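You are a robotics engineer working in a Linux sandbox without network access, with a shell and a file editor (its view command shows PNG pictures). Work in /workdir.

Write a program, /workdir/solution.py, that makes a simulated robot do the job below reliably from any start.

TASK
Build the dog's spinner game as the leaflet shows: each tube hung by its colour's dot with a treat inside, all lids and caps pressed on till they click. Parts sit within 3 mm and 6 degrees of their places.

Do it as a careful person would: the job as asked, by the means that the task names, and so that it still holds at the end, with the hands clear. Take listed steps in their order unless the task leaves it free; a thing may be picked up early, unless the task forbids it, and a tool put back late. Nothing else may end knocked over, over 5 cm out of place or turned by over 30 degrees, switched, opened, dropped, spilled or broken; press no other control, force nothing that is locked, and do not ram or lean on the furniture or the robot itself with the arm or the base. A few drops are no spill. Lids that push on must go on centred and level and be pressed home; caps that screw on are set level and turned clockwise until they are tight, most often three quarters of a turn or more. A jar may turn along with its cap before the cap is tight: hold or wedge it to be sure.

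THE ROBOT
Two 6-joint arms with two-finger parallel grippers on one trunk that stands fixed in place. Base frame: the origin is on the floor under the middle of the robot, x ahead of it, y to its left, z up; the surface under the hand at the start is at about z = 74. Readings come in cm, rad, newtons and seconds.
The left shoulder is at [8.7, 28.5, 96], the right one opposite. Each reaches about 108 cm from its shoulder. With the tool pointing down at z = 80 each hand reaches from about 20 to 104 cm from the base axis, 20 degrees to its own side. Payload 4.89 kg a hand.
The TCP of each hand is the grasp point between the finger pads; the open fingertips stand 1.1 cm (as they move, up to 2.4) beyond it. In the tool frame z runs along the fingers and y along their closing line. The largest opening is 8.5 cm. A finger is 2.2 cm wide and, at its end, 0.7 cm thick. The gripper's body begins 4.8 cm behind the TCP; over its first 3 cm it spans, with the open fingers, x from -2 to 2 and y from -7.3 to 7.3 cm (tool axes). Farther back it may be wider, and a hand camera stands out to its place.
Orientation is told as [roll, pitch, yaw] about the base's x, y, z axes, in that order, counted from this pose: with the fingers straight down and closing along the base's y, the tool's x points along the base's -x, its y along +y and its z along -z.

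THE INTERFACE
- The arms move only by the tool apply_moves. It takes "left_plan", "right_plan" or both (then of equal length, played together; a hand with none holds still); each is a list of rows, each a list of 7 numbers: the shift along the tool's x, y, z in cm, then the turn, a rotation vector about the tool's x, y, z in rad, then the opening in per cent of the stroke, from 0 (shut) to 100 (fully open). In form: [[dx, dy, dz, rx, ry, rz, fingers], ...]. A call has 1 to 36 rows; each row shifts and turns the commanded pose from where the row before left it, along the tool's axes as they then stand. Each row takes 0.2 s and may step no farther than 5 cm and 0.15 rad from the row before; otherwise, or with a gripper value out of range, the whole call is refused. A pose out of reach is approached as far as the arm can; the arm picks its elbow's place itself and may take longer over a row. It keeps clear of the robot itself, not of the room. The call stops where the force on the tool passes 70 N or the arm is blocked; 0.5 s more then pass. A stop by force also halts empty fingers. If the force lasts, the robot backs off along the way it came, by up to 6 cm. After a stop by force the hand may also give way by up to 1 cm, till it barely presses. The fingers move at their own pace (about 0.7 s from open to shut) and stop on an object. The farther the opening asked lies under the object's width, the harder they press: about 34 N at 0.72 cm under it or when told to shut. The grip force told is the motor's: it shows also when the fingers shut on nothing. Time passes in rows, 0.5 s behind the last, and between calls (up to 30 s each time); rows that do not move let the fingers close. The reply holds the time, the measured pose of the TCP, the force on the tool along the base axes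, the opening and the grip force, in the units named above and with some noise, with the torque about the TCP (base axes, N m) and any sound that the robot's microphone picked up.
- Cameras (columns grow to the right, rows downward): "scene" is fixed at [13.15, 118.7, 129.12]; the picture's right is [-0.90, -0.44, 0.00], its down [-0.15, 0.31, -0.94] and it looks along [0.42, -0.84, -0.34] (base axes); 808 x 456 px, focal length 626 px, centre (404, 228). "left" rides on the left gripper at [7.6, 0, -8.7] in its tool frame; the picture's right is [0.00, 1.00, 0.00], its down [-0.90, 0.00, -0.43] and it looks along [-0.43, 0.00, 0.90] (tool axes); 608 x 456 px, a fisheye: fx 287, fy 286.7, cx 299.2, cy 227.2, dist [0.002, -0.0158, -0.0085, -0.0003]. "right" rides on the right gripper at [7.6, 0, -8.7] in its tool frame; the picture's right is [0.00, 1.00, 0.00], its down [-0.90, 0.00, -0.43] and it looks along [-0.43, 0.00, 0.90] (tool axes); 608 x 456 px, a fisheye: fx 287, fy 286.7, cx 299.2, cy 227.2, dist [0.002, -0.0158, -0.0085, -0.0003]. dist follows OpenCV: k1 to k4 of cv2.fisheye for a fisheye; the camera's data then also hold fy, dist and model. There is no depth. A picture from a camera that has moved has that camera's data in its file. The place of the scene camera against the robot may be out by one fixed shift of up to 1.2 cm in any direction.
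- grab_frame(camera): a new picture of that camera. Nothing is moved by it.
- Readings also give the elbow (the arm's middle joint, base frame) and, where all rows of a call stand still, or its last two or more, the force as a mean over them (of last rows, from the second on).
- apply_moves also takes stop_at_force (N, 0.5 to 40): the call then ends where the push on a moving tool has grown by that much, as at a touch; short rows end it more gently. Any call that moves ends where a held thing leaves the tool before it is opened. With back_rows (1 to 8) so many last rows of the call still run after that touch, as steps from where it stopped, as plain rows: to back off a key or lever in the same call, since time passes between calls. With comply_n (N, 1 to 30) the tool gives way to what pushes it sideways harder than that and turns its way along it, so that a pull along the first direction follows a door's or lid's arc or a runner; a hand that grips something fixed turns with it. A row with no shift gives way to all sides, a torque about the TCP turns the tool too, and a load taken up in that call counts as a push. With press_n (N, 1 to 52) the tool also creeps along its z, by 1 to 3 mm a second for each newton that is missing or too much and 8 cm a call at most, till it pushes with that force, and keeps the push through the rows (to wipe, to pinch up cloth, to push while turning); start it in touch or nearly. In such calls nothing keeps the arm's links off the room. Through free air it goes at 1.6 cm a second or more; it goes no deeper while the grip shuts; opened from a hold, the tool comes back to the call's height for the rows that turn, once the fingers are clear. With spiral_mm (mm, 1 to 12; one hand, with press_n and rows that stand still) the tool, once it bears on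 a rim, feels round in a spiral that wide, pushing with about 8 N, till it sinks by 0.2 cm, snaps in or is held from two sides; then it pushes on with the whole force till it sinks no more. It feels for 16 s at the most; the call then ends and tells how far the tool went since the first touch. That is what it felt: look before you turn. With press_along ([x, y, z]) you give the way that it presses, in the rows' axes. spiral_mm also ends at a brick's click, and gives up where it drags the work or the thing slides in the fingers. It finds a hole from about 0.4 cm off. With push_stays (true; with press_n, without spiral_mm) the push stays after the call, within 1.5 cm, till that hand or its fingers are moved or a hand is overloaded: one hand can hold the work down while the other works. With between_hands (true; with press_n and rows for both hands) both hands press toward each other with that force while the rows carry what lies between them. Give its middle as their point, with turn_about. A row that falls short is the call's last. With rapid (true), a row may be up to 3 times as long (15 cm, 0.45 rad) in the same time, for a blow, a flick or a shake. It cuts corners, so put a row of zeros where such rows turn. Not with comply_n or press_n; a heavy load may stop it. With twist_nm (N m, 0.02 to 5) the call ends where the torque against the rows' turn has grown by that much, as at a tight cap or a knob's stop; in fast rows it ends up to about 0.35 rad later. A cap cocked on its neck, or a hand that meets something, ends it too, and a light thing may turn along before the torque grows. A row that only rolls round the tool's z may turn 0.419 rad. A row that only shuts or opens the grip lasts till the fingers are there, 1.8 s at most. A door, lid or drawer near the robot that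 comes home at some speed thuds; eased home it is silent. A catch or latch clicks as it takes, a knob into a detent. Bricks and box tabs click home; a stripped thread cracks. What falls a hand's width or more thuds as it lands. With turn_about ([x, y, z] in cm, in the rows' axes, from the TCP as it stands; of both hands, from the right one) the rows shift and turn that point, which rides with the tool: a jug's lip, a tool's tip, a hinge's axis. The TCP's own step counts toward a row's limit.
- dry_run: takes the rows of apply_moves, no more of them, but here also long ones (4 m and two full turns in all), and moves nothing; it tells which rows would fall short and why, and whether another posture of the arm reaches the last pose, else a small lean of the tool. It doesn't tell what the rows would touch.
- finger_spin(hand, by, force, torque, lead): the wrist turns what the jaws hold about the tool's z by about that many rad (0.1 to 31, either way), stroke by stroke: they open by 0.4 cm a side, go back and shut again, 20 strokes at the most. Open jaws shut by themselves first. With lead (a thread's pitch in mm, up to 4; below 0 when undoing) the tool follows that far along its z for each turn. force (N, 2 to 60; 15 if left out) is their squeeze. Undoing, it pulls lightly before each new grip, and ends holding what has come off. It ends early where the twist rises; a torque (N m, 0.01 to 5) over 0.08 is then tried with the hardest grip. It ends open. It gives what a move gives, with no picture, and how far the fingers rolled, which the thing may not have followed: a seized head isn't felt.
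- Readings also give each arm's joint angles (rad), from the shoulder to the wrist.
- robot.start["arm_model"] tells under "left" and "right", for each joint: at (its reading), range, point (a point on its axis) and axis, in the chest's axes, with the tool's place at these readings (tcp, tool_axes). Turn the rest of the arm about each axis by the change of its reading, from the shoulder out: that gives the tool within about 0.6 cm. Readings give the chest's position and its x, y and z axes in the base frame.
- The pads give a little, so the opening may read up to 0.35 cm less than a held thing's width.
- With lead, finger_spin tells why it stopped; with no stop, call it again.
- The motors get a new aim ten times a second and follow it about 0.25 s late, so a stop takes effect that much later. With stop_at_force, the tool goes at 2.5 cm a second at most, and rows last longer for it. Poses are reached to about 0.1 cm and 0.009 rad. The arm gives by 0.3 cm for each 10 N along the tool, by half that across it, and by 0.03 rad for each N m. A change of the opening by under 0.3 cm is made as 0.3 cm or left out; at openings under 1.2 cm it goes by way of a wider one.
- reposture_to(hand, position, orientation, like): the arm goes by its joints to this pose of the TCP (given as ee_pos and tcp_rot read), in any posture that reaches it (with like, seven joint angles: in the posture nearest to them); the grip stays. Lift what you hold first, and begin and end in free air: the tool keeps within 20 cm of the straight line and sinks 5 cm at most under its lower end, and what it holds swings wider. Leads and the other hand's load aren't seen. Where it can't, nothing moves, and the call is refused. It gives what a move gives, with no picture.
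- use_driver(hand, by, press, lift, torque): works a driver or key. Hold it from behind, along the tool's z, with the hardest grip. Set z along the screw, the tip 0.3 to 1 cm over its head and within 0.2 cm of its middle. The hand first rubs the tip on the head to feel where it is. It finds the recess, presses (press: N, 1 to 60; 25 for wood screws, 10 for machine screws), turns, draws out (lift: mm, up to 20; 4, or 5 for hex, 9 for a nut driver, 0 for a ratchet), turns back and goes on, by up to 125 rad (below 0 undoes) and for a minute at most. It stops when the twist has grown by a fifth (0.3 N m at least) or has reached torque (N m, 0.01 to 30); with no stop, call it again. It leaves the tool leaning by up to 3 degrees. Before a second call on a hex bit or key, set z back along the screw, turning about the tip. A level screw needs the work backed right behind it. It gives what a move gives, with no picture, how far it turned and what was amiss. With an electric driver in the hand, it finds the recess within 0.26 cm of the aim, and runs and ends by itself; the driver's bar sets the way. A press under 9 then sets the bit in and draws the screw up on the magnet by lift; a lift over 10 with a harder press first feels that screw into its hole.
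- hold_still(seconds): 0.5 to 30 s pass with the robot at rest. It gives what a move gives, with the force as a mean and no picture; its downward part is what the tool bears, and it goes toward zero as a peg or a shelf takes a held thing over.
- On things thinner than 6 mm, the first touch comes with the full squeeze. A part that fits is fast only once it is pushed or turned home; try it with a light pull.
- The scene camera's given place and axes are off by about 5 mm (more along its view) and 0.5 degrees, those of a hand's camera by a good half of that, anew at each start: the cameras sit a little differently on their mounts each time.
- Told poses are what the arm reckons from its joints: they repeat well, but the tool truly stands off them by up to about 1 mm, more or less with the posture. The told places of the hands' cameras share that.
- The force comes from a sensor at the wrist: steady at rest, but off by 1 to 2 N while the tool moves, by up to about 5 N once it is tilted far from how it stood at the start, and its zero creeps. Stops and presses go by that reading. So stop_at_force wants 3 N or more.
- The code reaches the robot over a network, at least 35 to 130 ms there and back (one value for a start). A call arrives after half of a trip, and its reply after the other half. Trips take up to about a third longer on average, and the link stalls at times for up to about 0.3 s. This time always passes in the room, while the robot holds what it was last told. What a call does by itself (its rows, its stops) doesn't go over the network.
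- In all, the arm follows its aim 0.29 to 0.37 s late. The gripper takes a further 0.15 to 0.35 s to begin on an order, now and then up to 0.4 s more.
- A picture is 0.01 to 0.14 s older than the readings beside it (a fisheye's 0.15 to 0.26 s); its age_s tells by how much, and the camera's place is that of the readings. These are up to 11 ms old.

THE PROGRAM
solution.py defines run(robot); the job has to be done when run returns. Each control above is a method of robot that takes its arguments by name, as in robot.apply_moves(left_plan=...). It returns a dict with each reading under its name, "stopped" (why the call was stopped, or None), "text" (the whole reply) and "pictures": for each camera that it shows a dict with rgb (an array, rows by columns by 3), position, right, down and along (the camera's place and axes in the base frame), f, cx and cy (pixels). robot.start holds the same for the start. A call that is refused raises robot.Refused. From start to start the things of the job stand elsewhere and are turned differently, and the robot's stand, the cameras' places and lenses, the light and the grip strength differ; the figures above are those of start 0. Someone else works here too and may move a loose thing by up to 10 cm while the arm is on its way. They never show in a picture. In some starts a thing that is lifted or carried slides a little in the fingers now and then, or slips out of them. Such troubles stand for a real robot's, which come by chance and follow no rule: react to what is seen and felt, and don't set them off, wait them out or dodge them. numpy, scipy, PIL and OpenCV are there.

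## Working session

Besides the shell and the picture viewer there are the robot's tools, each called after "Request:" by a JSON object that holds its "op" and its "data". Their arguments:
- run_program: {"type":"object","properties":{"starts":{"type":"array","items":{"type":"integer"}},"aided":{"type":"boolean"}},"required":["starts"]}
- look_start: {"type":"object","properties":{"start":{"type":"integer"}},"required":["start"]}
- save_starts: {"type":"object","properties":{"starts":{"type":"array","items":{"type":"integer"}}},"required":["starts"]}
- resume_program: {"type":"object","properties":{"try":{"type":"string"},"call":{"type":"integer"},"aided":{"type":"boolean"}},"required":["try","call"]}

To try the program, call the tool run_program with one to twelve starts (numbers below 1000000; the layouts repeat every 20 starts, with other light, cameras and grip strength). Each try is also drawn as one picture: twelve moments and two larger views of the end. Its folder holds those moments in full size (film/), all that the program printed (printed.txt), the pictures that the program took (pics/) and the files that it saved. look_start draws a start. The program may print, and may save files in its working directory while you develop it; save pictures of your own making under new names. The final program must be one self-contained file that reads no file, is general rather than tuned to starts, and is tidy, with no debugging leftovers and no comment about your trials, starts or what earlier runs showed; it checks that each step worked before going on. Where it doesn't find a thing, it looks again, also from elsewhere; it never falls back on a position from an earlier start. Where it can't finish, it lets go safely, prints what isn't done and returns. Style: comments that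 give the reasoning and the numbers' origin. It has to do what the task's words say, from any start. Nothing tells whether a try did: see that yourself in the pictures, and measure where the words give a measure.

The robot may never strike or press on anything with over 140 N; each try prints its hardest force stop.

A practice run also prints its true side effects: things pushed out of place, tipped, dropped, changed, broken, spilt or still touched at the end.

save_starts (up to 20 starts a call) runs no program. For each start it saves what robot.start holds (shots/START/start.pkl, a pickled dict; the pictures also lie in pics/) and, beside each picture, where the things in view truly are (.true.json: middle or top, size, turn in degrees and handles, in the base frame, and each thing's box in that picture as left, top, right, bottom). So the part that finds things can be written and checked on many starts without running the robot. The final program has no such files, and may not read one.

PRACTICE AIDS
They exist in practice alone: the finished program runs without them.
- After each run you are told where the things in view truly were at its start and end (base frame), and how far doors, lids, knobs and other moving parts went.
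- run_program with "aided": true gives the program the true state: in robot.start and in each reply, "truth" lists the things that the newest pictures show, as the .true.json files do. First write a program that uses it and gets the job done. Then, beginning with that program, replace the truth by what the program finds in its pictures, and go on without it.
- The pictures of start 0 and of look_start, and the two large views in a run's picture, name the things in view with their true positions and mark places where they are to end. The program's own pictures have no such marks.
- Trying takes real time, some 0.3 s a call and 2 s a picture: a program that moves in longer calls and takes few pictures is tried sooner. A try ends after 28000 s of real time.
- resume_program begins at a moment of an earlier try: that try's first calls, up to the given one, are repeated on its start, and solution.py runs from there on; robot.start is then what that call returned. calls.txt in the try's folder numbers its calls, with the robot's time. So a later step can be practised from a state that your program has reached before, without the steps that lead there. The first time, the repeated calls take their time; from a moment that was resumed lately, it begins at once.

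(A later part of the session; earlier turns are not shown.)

```bash
cd /workdir; cat src/e_plan.py src/f_job.py
```

```text
# ---------------------------------------------------------------------------- parts and grips

STAGES = ('post', 'tube', 'treat', 'lid', 'cap')  # the leaflet's order
COUNTS = {'post': 4, 'tube': 3, 'treat': 3, 'lid': 3, 'cap': 4}
COLOURS = {'post': BROWN, 'treat': BROWN, 'lid': WHITE, 'cap': GREEN}
# Where a part is gripped: the height of that point on its axis, how far behind the fingertips
# the point lies, and the part's width along its x and y. A tube is never taken across its pins.
GRIPS = {
    'post': (9.1, 1.9, (1.8, 4.2)),
    'tube': (7.4, 1.9, (None, 4.2)),
    'treat': (1.1, 0.7, (2.2, 2.2)),
    'lid': (0.85, 0.55, (4.9, 4.9)),
    'cap': (0.85, 0.55, (2.5, 4.9)),
}
LEANS = np.array([0, 10, -10, 18, -18, 26, -26, 34]) * DEG
GAPS = (1.0, 0.45)  # between each finger and the part, on the way down: the usual and a tight one
RELEASE_GAP = 0.5
CRAMPED = (np.inf, 6, 3, 1, 0.3, 0)  # the cost of a pose by how many MARGINS it keeps


@dataclass(eq=False)
class Part:
    kind: str
    colour: int
    pose: np.ndarray
    place: int = None  # its number along the board once it is fitted

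    @property
    def shape(self):
        return SHAPES[self.kind]

    def grip_point(self):
        return carry(self.pose, (0, 0, GRIPS[self.kind][0]))

    def closing_lines(self):
        """The level directions along which the fingers can close on it, with its width there."""
        widths = GRIPS[self.kind][2]
        if self.kind in ROUND and abs(self.pose[2, 2]) > 0.9:
            return [(np.array([np.cos(a), np.sin(a), 0]), widths[0]) for a in np.arange(0, 360, 15) * DEG]
        return [(sign * self.pose[:3, k], widths[k]) for k in (0, 1) for sign in (1, -1)
                if widths[k] and abs(self.pose[2, k]) < 0.15]


@dataclass
class Grip:
    """One way to take a part."""
    arm: Arm
    part: Part
    tool: np.ndarray
    width: float
    opening: float
    cost: float


@dataclass
class Plan:
    """A grip, and the pose to which it takes the part: a place on the board or a spot on the table."""
    grip: Grip
    goal: np.ndarray
    place: int
    cost: float


def gripping_pose(part, closing, width, lean, table):
    """The tool's pose with the pads on the part's grip point, but 2.5 mm off the table at least."""
    T = tool_pose(part.grip_point(), np.arctan2(-closing[0], closing[1]), lean)
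    T = T @ pose((0, 0, GRIPS[part.kind][1] - fingertip(width)))
    tips = carry(T, box((-1.1, 1.1), [0], [fingertip(width)]))
    return raised(T, max(0, table + 0.25 - tips[:, 2].min()))


def turned_to_closing(goal, in_hand, closing):
    """The goal of a round part, turned about its axis so that the fingers close along `closing`."""
    now = (goal @ inverse(in_hand))[:3, 1]
    return goal @ level((0, 0, 0), np.arctan2(closing[1], closing[0]) - np.arctan2(now[1], now[0]))


# ---------------------------------------------------------------------------- the job

TABLE = 74.0  # as the task gives it; each arm measures it anew on the board
SURVEY_HEIGHT = 31.0  # over the table: the fingertips pass 3 cm over the card stands
FOUND = 0.5  # the share of its outline that a part must show where it is thought to be
TOUCH = 4.0  # stop_at_force wants 3 N or more
STIFFNESS = 17.0  # N for each cm that the aim lies beyond a touch: the arm and the pads give


class Job:
    def __init__(self, robot):
        self.arms = [Arm(robot, 'right'), Arm(robot, 'left')]
        self.table = TABLE
        self.board = None
        self.dots = None  # the colours of the three places for tubes
        self.parts = []
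        self.clutter = np.zeros((len(XS), len(YS)), bool)
        self.wall = XS[-1]

    # ---- what is where

    def things(self, *but):
        """The shapes and poses of the board and all parts but these."""
        things = [(part.shape, part.pose) for part in self.parts if part not in but]
        return things + ([(SHAPES['board'], self.board)] if self.board is not None and 'board' not in but else [])

    def room(self, *but):
        return Room(self.things(*but, *[arm.load for arm in self.arms]), self.clutter, self.wall, self.table)

    def loose(self, kind=None):
        return [part for part in self.parts if part.place is None and kind in (None, part.kind)]

    def fitted(self, kind, place):
        return next((part for part in self.parts if part.kind == kind and part.place == place), None)

    def open_places(self, kind):
        return [place for place in range(COUNTS[kind]) if not self.fitted(kind, place)]

    def mates(self, kind, place):
        """The fitted parts that take this one."""
        if kind == 'tube':
            return [self.fitted('post', place), self.fitted('post', place + 1)]
        return [] if kind == 'post' else [self.fitted('post' if kind == 'cap' else 'tube', place)]

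    def home(self, kind, place):
        """The pose in which a part belongs, from where its mates were last seen. For a treat, the
        one from which it is dropped: its middle just over the tube's mouth."""
        mates = self.mates(kind, place)
        if kind == 'post':
            at = carry(self.board, (SLOT_X[place], 0, SLOT_FLOOR))
        elif kind == 'tube':
            at = np.mean([carry(post.pose, (0, 0, FORK_FLOOR + PIN_RADIUS - PIN_Z)) for post in mates], 0)
            at[:2] = np.mean([carry(post.pose, (0, 0, POST_TOP - 1))[:2] for post in mates], 0)
        else:
            height = {'treat': TUBE_TOP - 0.15, 'lid': TUBE_TOP - SKIRT, 'cap': POST_TOP - SKIRT}[kind]
            at = carry(mates[0].pose, (0, 0, height))
            at[:2] = carry(mates[0].pose, (0, 0, mates[0].shape.high[2]))[:2]
        return level(at, np.arctan2(self.board[1, 0], self.board[0, 0]))

    def shift_board(self, T):
        """Takes a new measure of the board; what is fitted to it goes along."""
        for part in self.parts:
            if part.place is not None:
                part.pose = T @ inverse(self.board) @ part.pose
        self.board = T

    # ---- moving about

    def ceiling(self):
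        """A height over all parts, also over a post that someone has set down elsewhere."""
        tops = [carry(part.pose, part.shape.corners)[:, 2].max() for part in self.parts if part.place is not None]
        return max(tops + [self.table + POST_TOP]) + 1.3

    def aloft(self, T, carried=None):
        """The pose straight over T in which the hand, and the points that it carries, are at the ceiling."""
        points = hand_points(4.0) if carried is None else np.vstack([hand_points(4.0), carried])
        return raised(T, max(0, self.ceiling() - carry(T, points)[:, 2].min()))

    def carried(self, arm):
        return carry(arm.load_pose, arm.load.shape.corners) if arm.load else np.zeros((0, 3))

    def parking(self, arm):
        return tool_pose((48, 48 * arm.side, self.table + SURVEY_HEIGHT), 0)

    def travel(self, arm, goal, opening=None):
        """Straight up, over everything to the goal and straight down to it. The other arm makes way."""
        for other in self.arms:
            if other is not arm and np.linalg.norm(other.aim[:3, 3] - self.parking(other)[:3, 3]) > 3:
                self.route(other, self.parking(other))
        self.route(arm, goal, opening)

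    def route(self, arm, goal, opening=None):
        room, carried = self.room(), self.carried(arm)
        points = np.vstack([hand_points(round(max(arm.opening(), opening or 0), 1)), carried])
        start, end = self.aloft(arm.aim, carried), self.aloft(goal, carried)
        best = None
        # Where the hand would swing into a stand or out of reach, it turns nearer to the robot.
        for back, up in itertools.product((0, 8, 16, 24), (0, 3)):
            turns = [pose((-back, 0, up)) @ T for T in (start, end)] if back or up else []
            corners = [start] + turns + [end]
            poses = [T for a, b in zip(corners, corners[1:]) for T in arm.between(a, b, 2.0)]
            worth = min(min(room.clearance(carry(T, points)), 3) * (arm.slack(T) > -0.5) for T in poses)
            if best is None or worth > best[0]:
                best = worth, corners
            if worth == 3:
                break
        if not best[0]:
            raise Setback(f'the {arm.name} arm has no free way')
        if start[2, 3] > arm.aim[2, 3] + 0.5:
            arm.go(start)
        arm.go(*best[1][1:], *([goal] if end[2, 3] > goal[2, 3] else []), opening=opening)

    # ---- looking over the table

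    def survey_views(self):
        """Each camera takes six pictures of its half; the farthest row leans to see the stands."""
        views = []
        for arm in self.arms:
            for x, y, lean in ((48, 42, 0), (64, 42, 0), (78, 42, 12), (78, 13, 12), (64, 13, 0), (48, 13, 0)):
                self.travel(arm, tool_pose((x, y * arm.side, self.table + SURVEY_HEIGHT), 0, lean * DEG), STROKE)
                views.append(arm.look())
            arm.cast = table_tint(views[-6:], self.table)
        return views

    def find_board(self, survey):
        shape, tried = SHAPES['board'], []
        for T in survey.candidates('board', BROWN, np.eye(4), survey.table_top(), 2):
            views = sorted(survey.views, key=lambda view: np.linalg.norm(view.camera()[:3, 3] - T[:3, 3]))[:6]
            for half_turn in (0, np.pi):
                found, support = fit(shape, T @ level((0, 0, 0), half_turn), views, (1, 1, 0.5, 0, 0, 0.05))
                # The outline fits both ways round; the dots lie along one side only.
                dots = carry(found, [(x, DOT_Y, BOARD_TOP) for x in DOT_X])
                seen = np.array([sample(survey.classes[view], view.project(dots)[None])[0] for view in views])
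                dots = max(itertools.permutations((RED, YELLOW, BLUE)), key=lambda order: (seen == order).sum())
                tried.append((np.nan_to_num(support) + (seen == dots).mean(), found, dots))
        if not tried or max(entry[0] for entry in tried) < 0.6:
            raise Setback('the board is not to be seen')
        _, found, self.dots = max(tried, key=lambda entry: entry[0])
        if self.board is not None:
            self.shift_board(found)
        self.board = found

    def calibrate_cameras(self):
        """Four close views of the board, turned and leant, show where each camera really sits."""
        for arm in self.arms[::-1]:
            views = []
            x, y = min(self.board[0, 3] - 2, 76), self.board[1, 3] + 3 * arm.side
            for back, yaw, lean in ((0, -75, 0), (0, 75, 0), (2, 0, -15), (2, 0, 28)):
                self.travel(arm, tool_pose((x - back, y, self.table + 17), yaw * DEG, lean * DEG))
                views.append(arm.look())
            for _ in range(3):
                self.board, support = calibrate(arm, views, self.board, ())
            if not support > FOUND:
                arm.mount = np.zeros(6)
                self.board = None
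                raise Setback('the board was not where it had been seen')
            self.table += (self.board[2, 3] - TABLE) / 4

    def find_parts(self, survey):
        """Finds the parts that are still loose, the tall ones first: they hide the others."""
        self.parts = [part for part in self.parts if part.place is not None]
        area = survey.table_top() & (XS < self.wall)[:, None]
        cells = grid(XS, YS)

        def covered(things, margin):
            mask = np.zeros(len(cells), bool)
            for shape, T in things:
                outline = ConvexHull(carry(T, shape.corners)[:, :2]).equations
                near = np.linalg.norm(cells - T[:2, 3], axis=1) < 2 * shape.radius + margin
                mask[near] |= (cells[near] @ outline[:, :2].T + outline[:, 2]).max(1) < margin
            return mask.reshape(area.shape)

        wanted = [('tube', self.dots[place], 1) for place in self.open_places('tube')]
        wanted += [(kind, COLOURS[kind], len(self.open_places(kind))) for kind in ('post', 'cap', 'lid', 'treat')]
        for kind, colour, count in wanted:
            if not count:
                continue
            others = self.things()
            tried = [survey.judge(kind, colour, T, others)
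                     for T in survey.candidates(kind, colour, np.eye(4), area & ~covered(others, 0.6), count + 3)]
            found = []
            for T, grade in sorted(tried, key=lambda entry: -entry[1]):
                if grade > 0.42 and len(found) < count and all(np.linalg.norm((T - U)[:2, 3]) > 1.8 for U in found):
                    found.append(T)
            self.parts += [Part(kind, colour, T) for T in found]
        self.clutter = survey.clutter() & ~covered(self.things(), 2.5)

    def look_over_table(self):
        first = self.board is None
        views = self.survey_views()
        survey = Survey(views, self.table)
        self.find_board(survey)
        self.wall = survey.wall(self.board)
        if first:
            self.calibrate_cameras()
            survey = Survey(views, self.table)
        self.find_parts(survey)

    # ---- choosing what to do

    def strain(self, arm, T, carried, room, *openings):
        """The cost of taking this pose from above: infinite if out of reach or in the way of something."""
        slack = min(arm.slack(T), arm.slack(self.aloft(T, carried)))
        if slack < 0.5 or T[1, 3] * arm.side < -28:  # farther across is the other arm's side
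            return np.inf
        return CRAMPED[room.hand_clearance(T, *openings)] + 0.4 * max(0, 3 - slack)

    def grips(self, part, leans=LEANS):
        room, grips = self.room(part), []
        for arm, (closing, width), lean in itertools.product(self.arms, part.closing_lines(), leans):
            T = gripping_pose(part, closing, width, lean, self.table)
            carried = carry(inverse(T) @ part.pose, part.shape.corners)
            # An upright hand sees and presses best; one that leans its camera up sees least.
            cost = abs(lean) / (10 * DEG) * (1 if lean > 0 else 1.4) + 0.1 * abs(wrap(yaw_and_lean(T)[0]))
            cost += 1.5 * (part.kind == 'post' and width > 2) + 0.01 * max(0, -T[1, 3] * arm.side)
            for k, gap in enumerate(GAPS):
                strain = self.strain(arm, T, carried, room, width, width + 2 * gap)
                if strain < np.inf:
                    grips.append(Grip(arm, part, T, width, width + 2 * gap, cost + strain + 3 * k))
                if strain <= CRAMPED[2]:
                    break
        return sorted(grips, key=lambda grip: grip.cost)

    def best_plan(self, grips, home, place, room, closings):
        """The cheapest plan that takes one of the grips to `home`, or None.

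        closings are the directions in which the fingers may close there; none means any.
        """
        best = None
        for grip in grips:
            if best and grip.cost >= best.cost:
                break
            part = grip.part
            in_hand = inverse(grip.tool) @ part.pose
            if part.kind in ROUND:
                goals = [turned_to_closing(home, in_hand, sign * line) for line in closings for sign in (1, -1)]
            else:
                goals = [home, home @ level((0, 0, 0), np.pi)]
            for goal in goals:
                T = goal @ inverse(in_hand)
                if max(abs(T[:3, 1] @ line) for line in closings) < 0.95:
                    continue
                cost = grip.cost + 0.1 * abs(yaw_and_lean(T)[0]) + self.strain(
                    grip.arm, T, carry(in_hand, part.shape.corners), room, grip.width, grip.width + 2 * RELEASE_GAP)
                if cost < (best.cost if best else np.inf):
                    best = Plan(grip, goal, place, cost)
        return best

    def direct_plan(self, kind, place, grips):
        # A lid that is held from front and back keeps its tube from tipping on the pins under the push.
        lengthwise, crosswise = self.board[:3, 0], self.board[:3, 1]
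        closings = [lengthwise, crosswise] if kind in ('post', 'treat') else [crosswise]
        grips = [grip for grip in grips if kind != 'tube' or grip.part.colour == self.dots[place]]
        room = self.room(*self.mates(kind, place))
        return self.best_plan(grips, self.home(kind, place), place, room, closings)

    def free_spots(self, part):
        """Open spots on the table, the nearest first. Between the parts there is table for sure."""
        room = self.room(part)
        known = np.vstack([carry(T, shape.corners)[:, :2] for shape, T in self.things()])
        outline = ConvexHull(known).equations
        spots = grid(np.arange(40, 84, 2.0), np.arange(-40, 41, 2.0))
        spots = spots[(spots @ outline[:, :2].T + outline[:, 2]).max(1) < -2.5]
        free = ndimage.distance_transform_edt(room.heights[0] < 0.1)[room.cells(spots, room.heights.shape[1:])] * FINE
        worth = np.minimum(free, 7) - 0.05 * np.linalg.norm(spots - part.pose[:2, 3], axis=1)
        chosen = []
        for k in np.argsort(-worth):
            if free[k] > 4.5 and len(chosen) < 8 and all(np.linalg.norm(spots[k] - spot) > 9 for spot in chosen):
                chosen.append(spots[k])
        return chosen

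    def detour_plan(self, part, place, grips):
        """A plan to set the part down where, and turned so that, it can be taken to its place."""
        room, was, best = self.room(part), part.pose, None
        lines = [np.array([np.cos(a), np.sin(a), 0]) for a in np.arange(0, 180, 30) * DEG]
        for spot, yaw in itertools.product(self.free_spots(part), [0] if part.kind in ROUND else (0, 45, 90, 135)):
            plan = self.best_plan(grips, level((*spot, self.table), yaw * DEG), None, room, lines)
            if plan:
                part.pose = plan.goal
                onward = self.direct_plan(part.kind, place, self.grips(part))
                part.pose = was
                if onward and (best is None or plan.cost + 2 * onward.cost < best[0]):
                    best = plan.cost + 2 * onward.cost, plan
                if best and best[0] < plan.grip.cost + 4:
                    break

    def next_plan(self, kind):
        """The hardest place goes first, while there is the widest choice of parts for it."""
        grips = sorted((grip for part in self.loose(kind) for grip in self.grips(part)), key=lambda grip: grip.cost)
        places = self.open_places(kind)
        plans = [plan for plan in (self.direct_plan(kind, place, grips) for place in places) if plan]
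        if plans:
            easy = [plan for plan in plans if plan.grip.cost < min(other.grip.cost for other in plans) + 4]
            return max(easy, key=lambda plan: plan.cost)
        for part in dict.fromkeys(grip.part for grip in grips):
            place = self.dots.index(part.colour) if kind == 'tube' else places[0]
            plan = self.detour_plan(part, place, [grip for grip in grips if grip.part is part])
            if plan:
                return plan
        raise Setback(f'no {kind} is seen where it can be taken')

    # ---- taking a part

    def measure(self, part, view, spread, about=None):
        """Fits the part to a new picture. Gives whether it is there."""
        about = level(carry(part.pose, part.shape.centre), 0) if about is None else about
        T, support = fit(part.shape, part.pose, [view], spread, self.things(part), about)
        if support > FOUND:
            part.pose = T
        return support > FOUND

    def check_neighbours(self, part, view):
        """Whatever stands near the part must still be where the plan reckons with it."""
        for other in self.loose():
            if other is not part and np.linalg.norm((other.pose - part.pose)[:2, 3]) < 16:
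                others = self.things(other)
                if view.shows(carry(other.pose, PROBES[other.kind][0]), others).mean() > 0.7:
                    turn = 0.05 * (other.kind not in ROUND)
                    if fit(other.shape, other.pose, [view], (0.4, 0.4, 0, 0, 0, turn), others)[1] < 0.35:
                        raise Setback(f'a {other.kind} has been moved')

    def pick(self, grip):
        arm, part = grip.arm, grip.part
        in_hand = inverse(grip.tool) @ part.pose
        lean = yaw_and_lean(grip.tool)[1]
        turn = 0 if part.kind in ROUND and abs(part.pose[2, 2]) > 0.9 else 0.1

        def aimed():
            closing = (part.pose @ inverse(in_hand))[:3, 1]
            return gripping_pose(part, closing, grip.width, lean, self.table)

        self.travel(arm, self.aloft(grip.tool), grip.opening)
        view = arm.look()
        if not self.measure(part, view, (0.6, 0.6, 0, 0, 0, turn)):
            raise Setback(f'the {part.kind} is not where it was')
        self.check_neighbours(part, view)
        if arm.move(self.aloft(aimed()), aimed(), touch=TOUCH + 1):
            raise Setback(f'the fingers met something on the way to the {part.kind}')
        if not self.measure(part, arm.look(), (0.3, 0.3, 0.05, 0, 0, turn / 2)):
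            raise Setback(f'the {part.kind} is not between the fingers')
        miss = inverse(arm.measured()) @ aimed()
        if np.linalg.norm(miss[:2, 3]) > 0.15 or abs(miss[1, 0]) > 0.03:
            arm.move(aimed(), touch=TOUCH + 1)
        # A treat dents from 7 N on. Asking for 2.5 mm under its width squeezes it with about 4 N.
        arm.move(opening=grip.width - 0.27 if part.kind == 'treat' else 0)
        arm.load, arm.load_pose = part, inverse(arm.measured()) @ part.pose
        self.check_load(arm, grip.width, arm.look())

    def check_load(self, arm, width, view):
        """Makes sure that the part is in the fingers, and measures how it sits there."""
        part = arm.load
        part.pose = view.tool @ arm.load_pose
        if abs(arm.opening() - width) < 0.4 and arm.squeeze() > 1:
            # Between the pads a part can slide along the tool's x and z and turn about its y.
            about = pose(part.grip_point())
            about[:3, :3] = view.tool[:3, :3]
            tilt = 0 if part.kind == 'treat' else 1
            for slide, turn in ((0.15, 0.015), (1.0, 0.15)):
                if self.measure(part, view, (slide, 0.15, slide, 0.01 * tilt, turn * tilt, 0.02 * tilt), about):
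                    arm.load_pose = inverse(view.tool) @ part.pose
                    return
        raise Setback(f'the {part.kind} is not in the fingers')

    def release(self, arm, width):
        arm.load.pose = arm.measured() @ arm.load_pose
        arm.move(opening=width + 2 * RELEASE_GAP)
        arm.load = None

    # ---- putting it in its place

    def measure_board(self, view):
        T, support = fit(SHAPES['board'], self.board, [view], (0.4, 0.4, 0.15, 0.004, 0.004, 0.02), self.things('board'))
        if not support > FOUND:
            raise Setback('the board is not where it was')
        self.shift_board(T)

    def measure_fitted(self, part, view):
        """A post may lean by 2 degrees in its slot; a tube swings on its pins."""
        if part.kind == 'post':
            return self.measure(part, view, (0.02, 0.02, 0.03, 0.02, 0.02, 0.01), part.pose @ pose((0, 0, 0.8)))
        return self.measure(part, view, (0.1, 0.1, 0.05, 0.08, 0.01, 0.01), part.pose @ pose((0, 0, PIN_Z)))

    def tool_for(self, arm, goal):
        """The tool's pose that brings the load to the goal, with the closing line level."""
        T = goal @ inverse(arm.load_pose)
        T = tool_pose(T[:3, 3], *yaw_and_lean(T))
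        end = (0, 0, PIN_Z if arm.load.kind == 'tube' else 0)  # the end that has to go in
        return pose(carry(goal, end) - carry(T @ arm.load_pose, end)) @ T

    def lookout(self, arm, over, mates):
        """A pose at or near `over` from which the camera sees the mates' tops past the load."""
        if len(mates) != 1:
            return over
        rim = carry(mates[0].pose, circle(2.1, mates[0].shape.high[2], 12))
        yaw = yaw_and_lean(over)[0]
        for back in (0, 2, 4, 6):
            T = pose(back * np.array([np.cos(yaw), np.sin(yaw), 0])) @ raised(over, 3)
            to_load = inverse(T @ arm.load_pose)
            if arm.slack(T) < 0:
                break
            over = raised(T, -3)
            if arm.load.shape.hides(carry(to_load, rim), carry(to_load @ T, CAMERA), 0.1).mean() < 0.3:
                break
        return raised(over, 3) if arm.slack(raised(over, 3)) > 0 else over

    def install(self, plan):
        grip, place = plan.grip, plan.place
        arm, part, kind = grip.arm, grip.part, grip.part.kind
        mates = self.mates(kind, place)
        turned = inverse(self.home(kind, place))[:3, :3] @ plan.goal[:3, :3]

        def seated():
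            goal = self.home(kind, place)
            goal[:3, :3] = goal[:3, :3] @ turned
            return self.tool_for(arm, goal)

        def look(*what):
            view = arm.look()
            self.check_load(arm, grip.width, view)
            self.measure_board(view)
            for mate in what:
                self.measure_fitted(mate, view)

        # How far over its seat a part first meets its mate: the slot's depth, the hubs' way down
        # the posts, the skirt.
        entry = {'post': BOARD_TOP - SLOT_FLOOR, 'tube': 2.5, 'treat': 0, 'lid': SKIRT, 'cap': SKIRT}[kind]
        for attempt in range(5):
            self.travel(arm, self.lookout(arm, self.aloft(seated(), self.carried(arm)), mates))
            look(*mates)
            over = self.aloft(seated(), self.carried(arm))
            if arm.move(over, raised(seated(), entry + 1.0), touch=TOUCH + 1):
                raise Setback(f'the {kind} met something on its way down')
            look(*(mates if kind == 'tube' else ()))
            if kind == 'treat':
                arm.move(seated(), touch=TOUCH)
                break
            arm.move(raised(seated(), entry + 0.6), raised(seated(), -0.5), touch=TOUCH)
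            if (arm.measured() - seated())[2, 3] > 0.45 and kind in ('post', 'cap'):
                arm.feel_in()
            if (arm.measured() - seated())[2, 3] < 0.45:
                break
            arm.move(raised(seated(), entry + 1.0))
        else:
            raise Setback(f'the {kind} does not go in')
        clicked = kind in ('lid', 'cap') and self.press(arm, 30)
        self.release(arm, grip.width)
        part.place = place
        if kind == 'treat':
            part.pose = mates[0].pose @ pose((0, 0, 0.3))
        if kind in ('lid', 'cap') and not clicked:
            self.press_home(arm, part)

    def press(self, arm, most):
        """Pushes straight down from a touch, harder step by step, until it clicks or `most` N are reached."""
        start, zero, clicked = arm.aim, arm.force()[2] - 2, 'snap' in arm.heard
        depth = 0.0
        while not clicked and depth < most / STIFFNESS + 0.3 and arm.force()[2] - zero < most:
            depth += 0.4
            arm.move(raised(start, -depth), step=0.2)
            clicked = 'snap' in arm.heard
        # The arm springs back by what the force had bent it; the fingers open only once it has.
        arm.move(raised(arm.aim, max(0, arm.force()[2] - zero - 2) / STIFFNESS))
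        return clicked

    def press_home(self, arm, part):
        """Presses a lid or cap with the fingertips, which bear more than the grip's friction."""
        opening = 2.8  # the tips stand on a lid's ring, to both sides of the pins
        top = carry(part.pose, (0, 0, part.shape.high[2]))
        room, options = self.room(part, *self.mates(part.kind, part.place)), []
        for presser, sign, lean in itertools.product(self.arms, (1, -1), (0, 8 * DEG, -8 * DEG)):
            closing = sign * self.board[:3, 1]
            T = tool_pose(top, np.arctan2(-closing[0], closing[1]), lean) @ pose((0, 0, -fingertip(opening)))
            options.append((self.strain(presser, T, None, room, opening) + 40 * abs(lean) + (presser is not arm), presser, T))
        cost, arm, T = min(options, key=lambda option: option[0])
        if cost == np.inf:
            raise Setback(f'the {part.kind} is out of reach for a press')
        self.travel(arm, raised(self.aloft(T), 2), opening)
        self.measure_board(arm.look())
        T = pose(carry(part.pose, (0, 0, part.shape.high[2])) - top) @ T
        arm.move(raised(T, 1.0), raised(T, -0.6), touch=TOUCH)
        return self.press(arm, 52)

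    def set_down(self, arm, goal, width):
        """Puts the load on the table."""
        self.travel(arm, self.aloft(self.tool_for(arm, goal), self.carried(arm)))
        self.check_load(arm, width, arm.look())
        T = self.tool_for(arm, goal)
        arm.move(self.aloft(T, self.carried(arm)), raised(T, -0.2 * (arm.load.kind != 'treat')), touch=TOUCH)
        self.release(arm, width)

    # ---- the whole

    def free_hands(self):
        for arm in self.arms:
            if arm.load:
                arm.move(opening=min(STROKE, arm.opening() + 2))
                arm.load = None

    def build(self):
        for arm in self.arms:
            arm.go(raised(arm.aim, max(0, self.table + SURVEY_HEIGHT - arm.aim[2, 3])))
        known = False
        for _ in range(3):
            try:
                if not known:
                    self.look_over_table()
                for kind in STAGES:
                    while self.open_places(kind):
                        plan = self.next_plan(kind)
                        self.pick(plan.grip)
                        if plan.place is None:
                            self.set_down(plan.grip.arm, plan.goal, plan.grip.width)
                        else:
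                            self.install(plan)
                return
            except Setback as why:
                print('Setback:', why)
                self.free_hands()


def run(robot):
    job = Job(robot)
    job.build()
    for arm in job.arms:
        job.route(arm, job.parking(arm))
    missing = [f'{len(job.open_places(kind))} {kind}s' for kind in STAGES if job.open_places(kind)]
    print('Not done: ' + ', '.join(missing) if missing else 'Done.')
```

```bash
cd /workdir; cat dev/debug.py dev/build.py dev/explib.py dev/mkexp.py dev/tl.py; cat dev/replay.py dev/load.py
```

```text
# ======================= development hooks (not part of the final file)
import pickle, re, time, traceback
np.set_printoptions(precision=2, suppress=True, linewidth=200)
_LOG, _TR, _S = [], [], {'truth': None}
_NAMES = {'post': 'forked post', 'lid': 'tube lid', 'cap': 'post cap', 'treat': 'treat ball', 'tube': ' tube', 'board': 'spinner board'}
def _tr(*a): _TR.append(f'[{len(_LOG)}] ' + ' '.join(str(x) for x in a))
def _dump():
    pickle.dump(_LOG, open('calls.pkl', 'wb')); open('trace.txt', 'w').write('\n'.join(_TR) + '\n')
class _Logged:
    def __init__(s, r):
        s.r = r; s.start = r.start; s.Refused = r.Refused
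        pickle.dump({k: v for k, v in r.start.items() if k != 'pictures'}, open('start0.pkl', 'wb'))
    def __getattr__(s, name):
        def call(**kw):
            r = getattr(s.r, name)(**kw); d = {k: v for k, v in r.items() if k not in ('pictures', 'text')}
            if r.get('pictures'): d['pictures'] = {c: {k: v for k, v in p.items() if k != 'rgb'} for c, p in r['pictures'].items()}
            _LOG.append((name, kw, d)); _S['text'] = r.get('text')
            if name == 'grab_frame': _S['truth'] = r.get('truth')
            return r
        return call
def _err(kind, T):
    c = carry(T, SHAPES[kind].centre); s = f'at {c} tilt {np.degrees(angle_between(T[:3, 2], np.array([0, 0, 1.]))):.1f}'
    m = [t for t in _S['truth'] or [] if t['name'].endswith(_NAMES[kind]) and np.linalg.norm(c - t['centre']) < 2.5]
    if m:
        t = min(m, key=lambda t: np.linalg.norm(c - t['centre']))
        s += f" | err {c - t['centre']} tt {t['tilt']}" + ('' if kind in ROUND else f" yaw {(np.degrees(np.arctan2(T[1, 0], T[0, 0])) - t['yaw'] + 90) % 180 - 90:.1f}")
    return s
def _wrap(cls, name, after=None, before=None):
    if not hasattr(cls, name): return
    f = getattr(cls, name)
    def g(*a, **k):
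        if before: before(*a, **k)
        r = f(*a, **k)
        if after: after(r, *a, **k)
        return r
    setattr(cls, name, g)
_fit = fit
def fit(*a, **k):
    r = _fit(*a, **k); _S['fit'] = r; _S.setdefault('fits', []).append((len(_LOG), a, k, r)) if _S.get('keep') else 0; return r
def _moved(r, arm, *goals, **k):
    m = arm.measured(); miss = inverse(goals[-1] if goals else arm.aim) @ m
    _LOG[-1][2]['aim'] = goals[-1] if goals else arm.aim
    if k.get('touch') or r or arm.heard or k.get('step', 4) < 1 or not goals:
        _tr('   move', arm.name[0], 'z', round(m[2, 3], 2), 'miss', miss[:3, 3], 'F', arm.force(), 'op', arm.opening(), arm.squeeze(), arm.heard, (r or '')[:75].replace('the force on the tool changed by', 'TOUCH') if r and 'changed by' not in r else 'TOUCH' if r else '')
_wrap(Arm, 'move', _moved)
_wrap(Arm, 'feel_in', lambda r, a: _tr('   SPIRAL', a.aim[:3, 3], a.heard, re.findall(r'first touch: (.*)', _S['text']), (a.readings['stopped'] or '')[30:90]))
_wrap(Job, 'measure', lambda r, j, p, *a, **k: _tr('   measure', p.kind, round(float(_S['fit'][1]), 2), _err(p.kind, _S['fit'][0])))
_wrap(Job, 'measure_board', lambda r, j, v: _tr('   board', round(float(_S['fit'][1]), 2), _err('board', j.board)))
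_wrap(Job, 'check_load', lambda r, j, arm, *a, **k: _tr('   load', carry(arm.load_pose, arm.load.shape.centre), np.degrees(arm.load_pose[:2, 2])))
_wrap(Job, 'pick', before=lambda j, g: _tr('PICK', g.part.kind, g.arm.name, g.part.pose[:3, 3], 'yaw/lean', np.degrees(yaw_and_lean(g.tool)).round(), 'w', g.width, g.opening, 'cost', round(g.cost, 1)))
_wrap(Job, 'install', before=lambda j, p: _tr('INSTALL', p.grip.part.kind, p.place), after=lambda r, *a: _dump())
_wrap(Job, 'set_down', before=lambda j, a, g, *r: _tr('SET DOWN', g[:3, 3]))
_wrap(Job, 'press_home', before=lambda j, *a: _tr('PRESS HOME'))
_wrap(Job, 'look_over_table', lambda r, j, *a: _tr('SURVEY table', round(j.table, 2), 'wall', round(j.wall, 1), [a.mount for a in j.arms], [(p.kind, p.pose[:2, 3].round().astype(int).tolist(), round(p.pose[2, 2])) for p in j.loose()]))
_wrap(Job, 'calibrate_cameras', lambda r, j: pickle.dump({a.name: (a.mount, a.cast) for a in j.arms}, open('mounts.pkl', 'wb')))
_sb = Setback.__init__
Setback.__init__ = lambda s, *a: (_tr('SETBACK', *a), _sb(s, *a))[1]
_run = run
def run(robot):
    t = time.process_time()
    try: _run(_Logged(robot))
    except Exception: _tr('CRASH', traceback.format_exc()); print(traceback.format_exc()[-400:])
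    _tr('END cpu', round(time.process_time() - t)); _dump()
import glob,sys
s=''.join(open(f).read() for f in sorted(glob.glob('/workdir/src/*.py')))
if sys.argv[1:]!=['final']: s+=open('/workdir/dev/debug.py').read()+''.join(open(f).read() for f in sys.argv[1:])
compile(s,'solution.py','exec'); open('/workdir/solution.py','w').write(s); print(s.count('\n'),'lines')
import numpy as np, pickle, time
from scipy.spatial.transform import Rotation as Rot
R0=np.diag([-1.,1,-1])
def Rrpy(r): return Rot.from_euler('xyz',r).as_matrix()@R0
def tool(yaw=0,lean=0):
    return Rot.from_euler('z',yaw,degrees=True).as_matrix()@Rot.from_euler('y',-lean,degrees=True).as_matrix()@R0
KNOWN=('t:','left_','right_','chest','left joints','right joints')
def extra(r): return [l for l in r['text'].split('\n') if not l.startswith(KNOWN)],[k for k in r if not k.startswith(('left','right','chest')) and k not in('t','text','stopped','truth','pictures')]
class X:
    def __init__(s,robot):
        s.r=robot; s.last=robot.start; s.log=[]; s.grip={'left':100,'right':100}
    def pose(s,h): return np.array(s.last[h+'_ee_pos']),Rrpy(s.last[h+'_tcp_rot'])
    def go(s,h,p=None,R=None,g=None,step=4.,dp=None,tail=0,verbose=False,**kw):
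        p0,Ra=s.pose(h)
        if dp is not None: p=p0+np.array(dp)
        p=p0 if p is None else np.array(p,float); R=Ra if R is None else R
        if g is not None: s.grip[h]=g
        rv=Rot.from_matrix(Ra.T@R).as_rotvec()
        n=int(max(1,np.ceil(np.linalg.norm(p-p0)/step),np.ceil(np.linalg.norm(rv)/.14)))
        rows=[];Rc=Ra
        for i in range(n):
            rows.append([*map(float,Rc.T@(p-p0)/n),*map(float,rv/n),s.grip[h]]); Rc=Rc@Rot.from_rotvec(rv/n).as_matrix()
        rows+=[[0,0,0,0,0,0,s.grip[h]]]*tail
        for i in range(0,len(rows),36):
            t=time.time()
            s.last=s.r.apply_moves(**{h+'_plan':rows[i:i+36]},**kw)
            if s.last['stopped']: break
        q,Rq=s.pose(h)
        print(s.last['t'],q,'F',s.last[h+'_ft_force'],'op',s.last[h+'_opening'],s.last[h+'_grip_force'],[l[:230] for l in extra(s.last)[0]] or '')
        if verbose: print(s.last['text'])
        return s.last
    def snap(s,c,tag=''):
        r=s.r.grab_frame(camera=c)
        d={k:v for k,v in r.items() if k!='pictures'}
        s.log.append(dict(tag=tag,cam=c,pic=dict(r['pictures'][c]),reply=d,last={k:v for k,v in s.last.items() if k!='pictures'}))
        return r
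    def save(s): pickle.dump(s.log,open('log.pkl','wb'))
import pickle,sys
L=pickle.load(open('/workdir/runs/010_start20/calls.pkl','rb'))
C={n:L[n-1][:2] for n in range(230,243)}
s=open('/workdir/dev/explib.py').read()+'C='+repr(C)+'''
def red(r):
    return ' '.join(f"{t['name'][:3]}{t['name'][-3:]}{t['centre']}{t['tilt']}/{t['yaw']:.0f}".replace(' ','') for t in r.get('truth') or [] if t['name'] in('red tube','tube lid','treat ball') and t['centre'][2]>75 and t['centre'][1]>9)
def rep(x,*ns):
    for n in ns:
        r=getattr(x.r,C[n][0])(**C[n][1])
        if 'left_ee_pos' in r: x.last=r; print(n,r['left_ee_pos'][2],r['left_ft_force'][2],r.get('heard') or '',red(r))
def poke(x,wait):
    x.grip['left']=69
    p,_=x.pose('left'); x.go('left',[p[0],p[1],95],tail=2); print(red(x.r.grab_frame(camera='left')))
    x.go('left',[72.0,-6.3,95],g=20,tail=2); x.r.grab_frame(camera='left')
    if wait: x.last=x.r.hold_still(seconds=wait)
    r=x.go('left',[72.0,-6.3,87],stop_at_force=4,tail=3); x.go('left',[72,-6.3,97]); x.go('left',[73,8,97],g=100,tail=3); print('POKED',r.get('heard'),red(x.r.grab_frame(camera='left')))
    return r.get('heard')
'''+open(sys.argv[1]).read()
open('/workdir/solution.py','w').write(s)
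import pickle,sys,numpy as np
L=pickle.load(open(f'/workdir/runs/{sys.argv[1]}/calls.pkl','rb')); keys=sys.argv[2].split(','); prev=None
for n in range(int(sys.argv[3]),int(sys.argv[4])+1):
    name,kw,r=L[n-1]
    s=' '.join(f"{t['name'][:3]}{t['name'][-3:]}{t['centre']}{t['tilt']}/{t['yaw']:.0f}".replace(' ','') for t in r.get('truth') or [] if any(k in t['name'] for k in keys) and (t['centre'][2]>78 or len(sys.argv)>5))
    if s!=prev or r.get('heard'): print(n,r.get('t'),r.get('heard') or '',s)
    prev=s
"""Offline access to a run: views[n] for the call index n (1-based as in trace) with truth."""
import sys,glob,pickle,os,re
sys.path.insert(0,'/workdir/dev')
from load import *
def replay(run):
    d=f'/workdir/runs/{run}'; L=pickle.load(open(d+'/calls.pkl','rb')); last=pickle.load(open(d+'/start0.pkl','rb'))
    files=sorted(glob.glob(d+'/pics/*.png'),key=lambda f:int(os.path.basename(f).split('_')[0]))
    files=[f for f in files if not os.path.basename(f).startswith('000_')]
    arms={h:FakeArm(h) for h in('left','right')}; V={}; k=0
    tr=open(d+'/trace.txt').read()
    m=re.findall(r'SURVEY.*?\[array\(\[(.*?)\]\), array\(\[(.*?)\]\)\]',tr)
    if m:
        for h,s in zip(('right','left'),m[0]): arms[h].mount=np.array(eval('['+s+']'))
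    if os.path.exists(d+'/mounts.pkl'):
        for h,(mo,ca) in pickle.load(open(d+'/mounts.pkl','rb')).items(): arms[h].mount=mo; arms[h].cast=ca
    for n,(name,kw,r) in enumerate(L,1):
        if name=='grab_frame':
            c=kw['camera']; f=files[k]; k+=1; assert c in f,(f,c)
            if c=='scene': continue
            p=dict(r['pictures'][c]); p['rgb']=cv2.imread(f)[:,:,::-1]; arms[c].last=last
            v=View(p,arms[c]); v.truth=r.get('truth'); v.file=f; v.n=n; V[n]=v
        elif 'left_ee_pos' in r: last=r
    return V,arms,L
if __name__=='__main__':
    V,_,_=replay(sys.argv[1]); ims=[]
    for n in map(int,sys.argv[4:]):
        n=min(V,key=lambda k:abs(k-n)); im=V[n].rgb[:,:,::-1].copy(); cv2.putText(im,str(n),(4,20),0,.7,(0,255,255),2); ims.append(im)
    montage(ims,int(sys.argv[2]),'/workdir/v/m.png',float(sys.argv[3]))
import glob,pickle,sys,time
src=''.join(open(f).read() for f in sorted(glob.glob('/workdir/src/*.py')))
exec(compile(src,'solution','exec'),globals())
np.set_printoptions(precision=3,suppress=True,linewidth=170)
sys.path.insert(0,'/workdir/dev')
from mont import montage
class FakeArm:
    def __init__(s,name): s.name=name; s.mount=np.zeros(6); s.last=None; s.balance=None
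    def measured(s):
        T=pose(s.last[s.name+'_ee_pos']); T[:3,:3]=Rotation.from_euler('xyz',s.last[s.name+'_tcp_rot']).as_matrix()@DOWN; return T
    def opening(s): return s.last[s.name+'_opening']
def load(run,arms=None):
    L=pickle.load(open(f'/workdir/runs/{run}/log.pkl','rb')); arms=arms or {h:FakeArm(h) for h in('left','right')}; V=[]
    for l in L:
        if 'pic' not in l or l['cam']=='scene': continue
        a=arms[l['cam']]; a.last=l['last']; v=View(l['pic'],a); v.tag=l['tag']; v.truth=l['reply'].get('truth'); V.append(v)
    return V,arms
def draw(view,items,others=(),half=None,scale=3,size=None):
    """crop around first item with outline dots"""
    sh,T=items[0]; uv=view.project(carry(T,sh.corners)); c=(uv.min(0)+uv.max(0))/2; half=half or (uv.max(0)-uv.min(0)).max()/2+10
    if size: scale=size/2/half
    n=int(2*half*scale); M=np.array([[scale,0,n/2-scale*c[0]],[0,scale,n/2-scale*c[1]]])
    im=cv2.warpAffine(view.rgb[:,:,::-1].copy(),M,(n,n),flags=cv2.INTER_CUBIC)
    for sh,T in items:
        P,_=sh.outline(carry(inverse(T),view.camera()[:3,3])); P=carry(T,P); ok=view.shows(P,others)
        for q in view.project(P[ok])@M[:,:2].T+M[:,2]: cv2.circle(im,(int(q[0]*16),int(q[1]*16)),14,(255,0,255),-1,cv2.LINE_AA,4)
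    return im
```

```bash
cd /workdir; ls runs/023_start22; grep -n "INSTALL\|SETBACK\|snap\|pop\|thud" runs/023_start22/trace.txt | cut -c1-200 | head -80
```

```text
calls.pkl
calls.txt
film
film.png
mounts.pkl
pics
printed.txt
solution.py
start0.pkl
trace.txt
9:[51] INSTALL post 0
27:[66] INSTALL post 1
45:[81] INSTALL post 2
63:[96] INSTALL post 3
80:[110] INSTALL tube 0
101:[124] INSTALL tube 2
122:[139] INSTALL tube 1
143:[153] INSTALL treat 0
153:[160]    move l z 90.37 miss [ 0.05 -0.02  0.04] F [-0.14  0.9   0.43] op 3.16 0.1 thud 
161:[167] INSTALL treat 1
171:[174]    move l z 90.5 miss [ 0.02 -0.03  0.01] F [0.82 0.57 0.3 ] op 3.16 0.1 thud 
179:[181] INSTALL treat 2
197:[195] INSTALL lid 0
209:[204]    move l z 88.95 miss [-0.01 -0.03 -1.01] F [-1.37  0.58 21.88] op 4.87 38.5 snap 
218:[213] INSTALL lid 1
230:[222]    move l z 89.01 miss [ 0.03 -0.04 -0.97] F [-0.86  0.86 20.28] op 4.84 38.5 snap 
239:[231] INSTALL lid 2
251:[240]    move l z 88.81 miss [-0.02 -0.08 -0.79] F [-0.75  0.49 15.65] op 4.76 38.6 thud, thud, thud, thud 
253:[242]    move l z 88.68 miss [ 0.07 -0.08 -1.46] F [-3.09  1.27 26.81] op 4.76 38.9 snap 
262:[251] INSTALL cap 0
274:[260]    move l z 87.65 miss [ 0.05 -0.06 -1.06] F [-2.71  3.41 23.29] op 4.87 38.9 snap 
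283:[269] INSTALL cap 1
294:[277]    move l z 87.62 miss [ 0.02 -0.02 -0.67] F [-1.8   2.12 15.16] op 4.93 38.4 snap 
303:[286] INSTALL cap 2
315:[295]    move l z 87.67 miss [ 0.01 -0.04 -1.05] F [-1.71  1.89 21.87] op 4.93 39.1 snap 
324:[304] INSTALL cap 3
337:[314]    move l z 87.66 miss [ 0.11 -0.07 -1.44] F [-2.57  2.06 27.46] op 4.87 38.2 snap 
```

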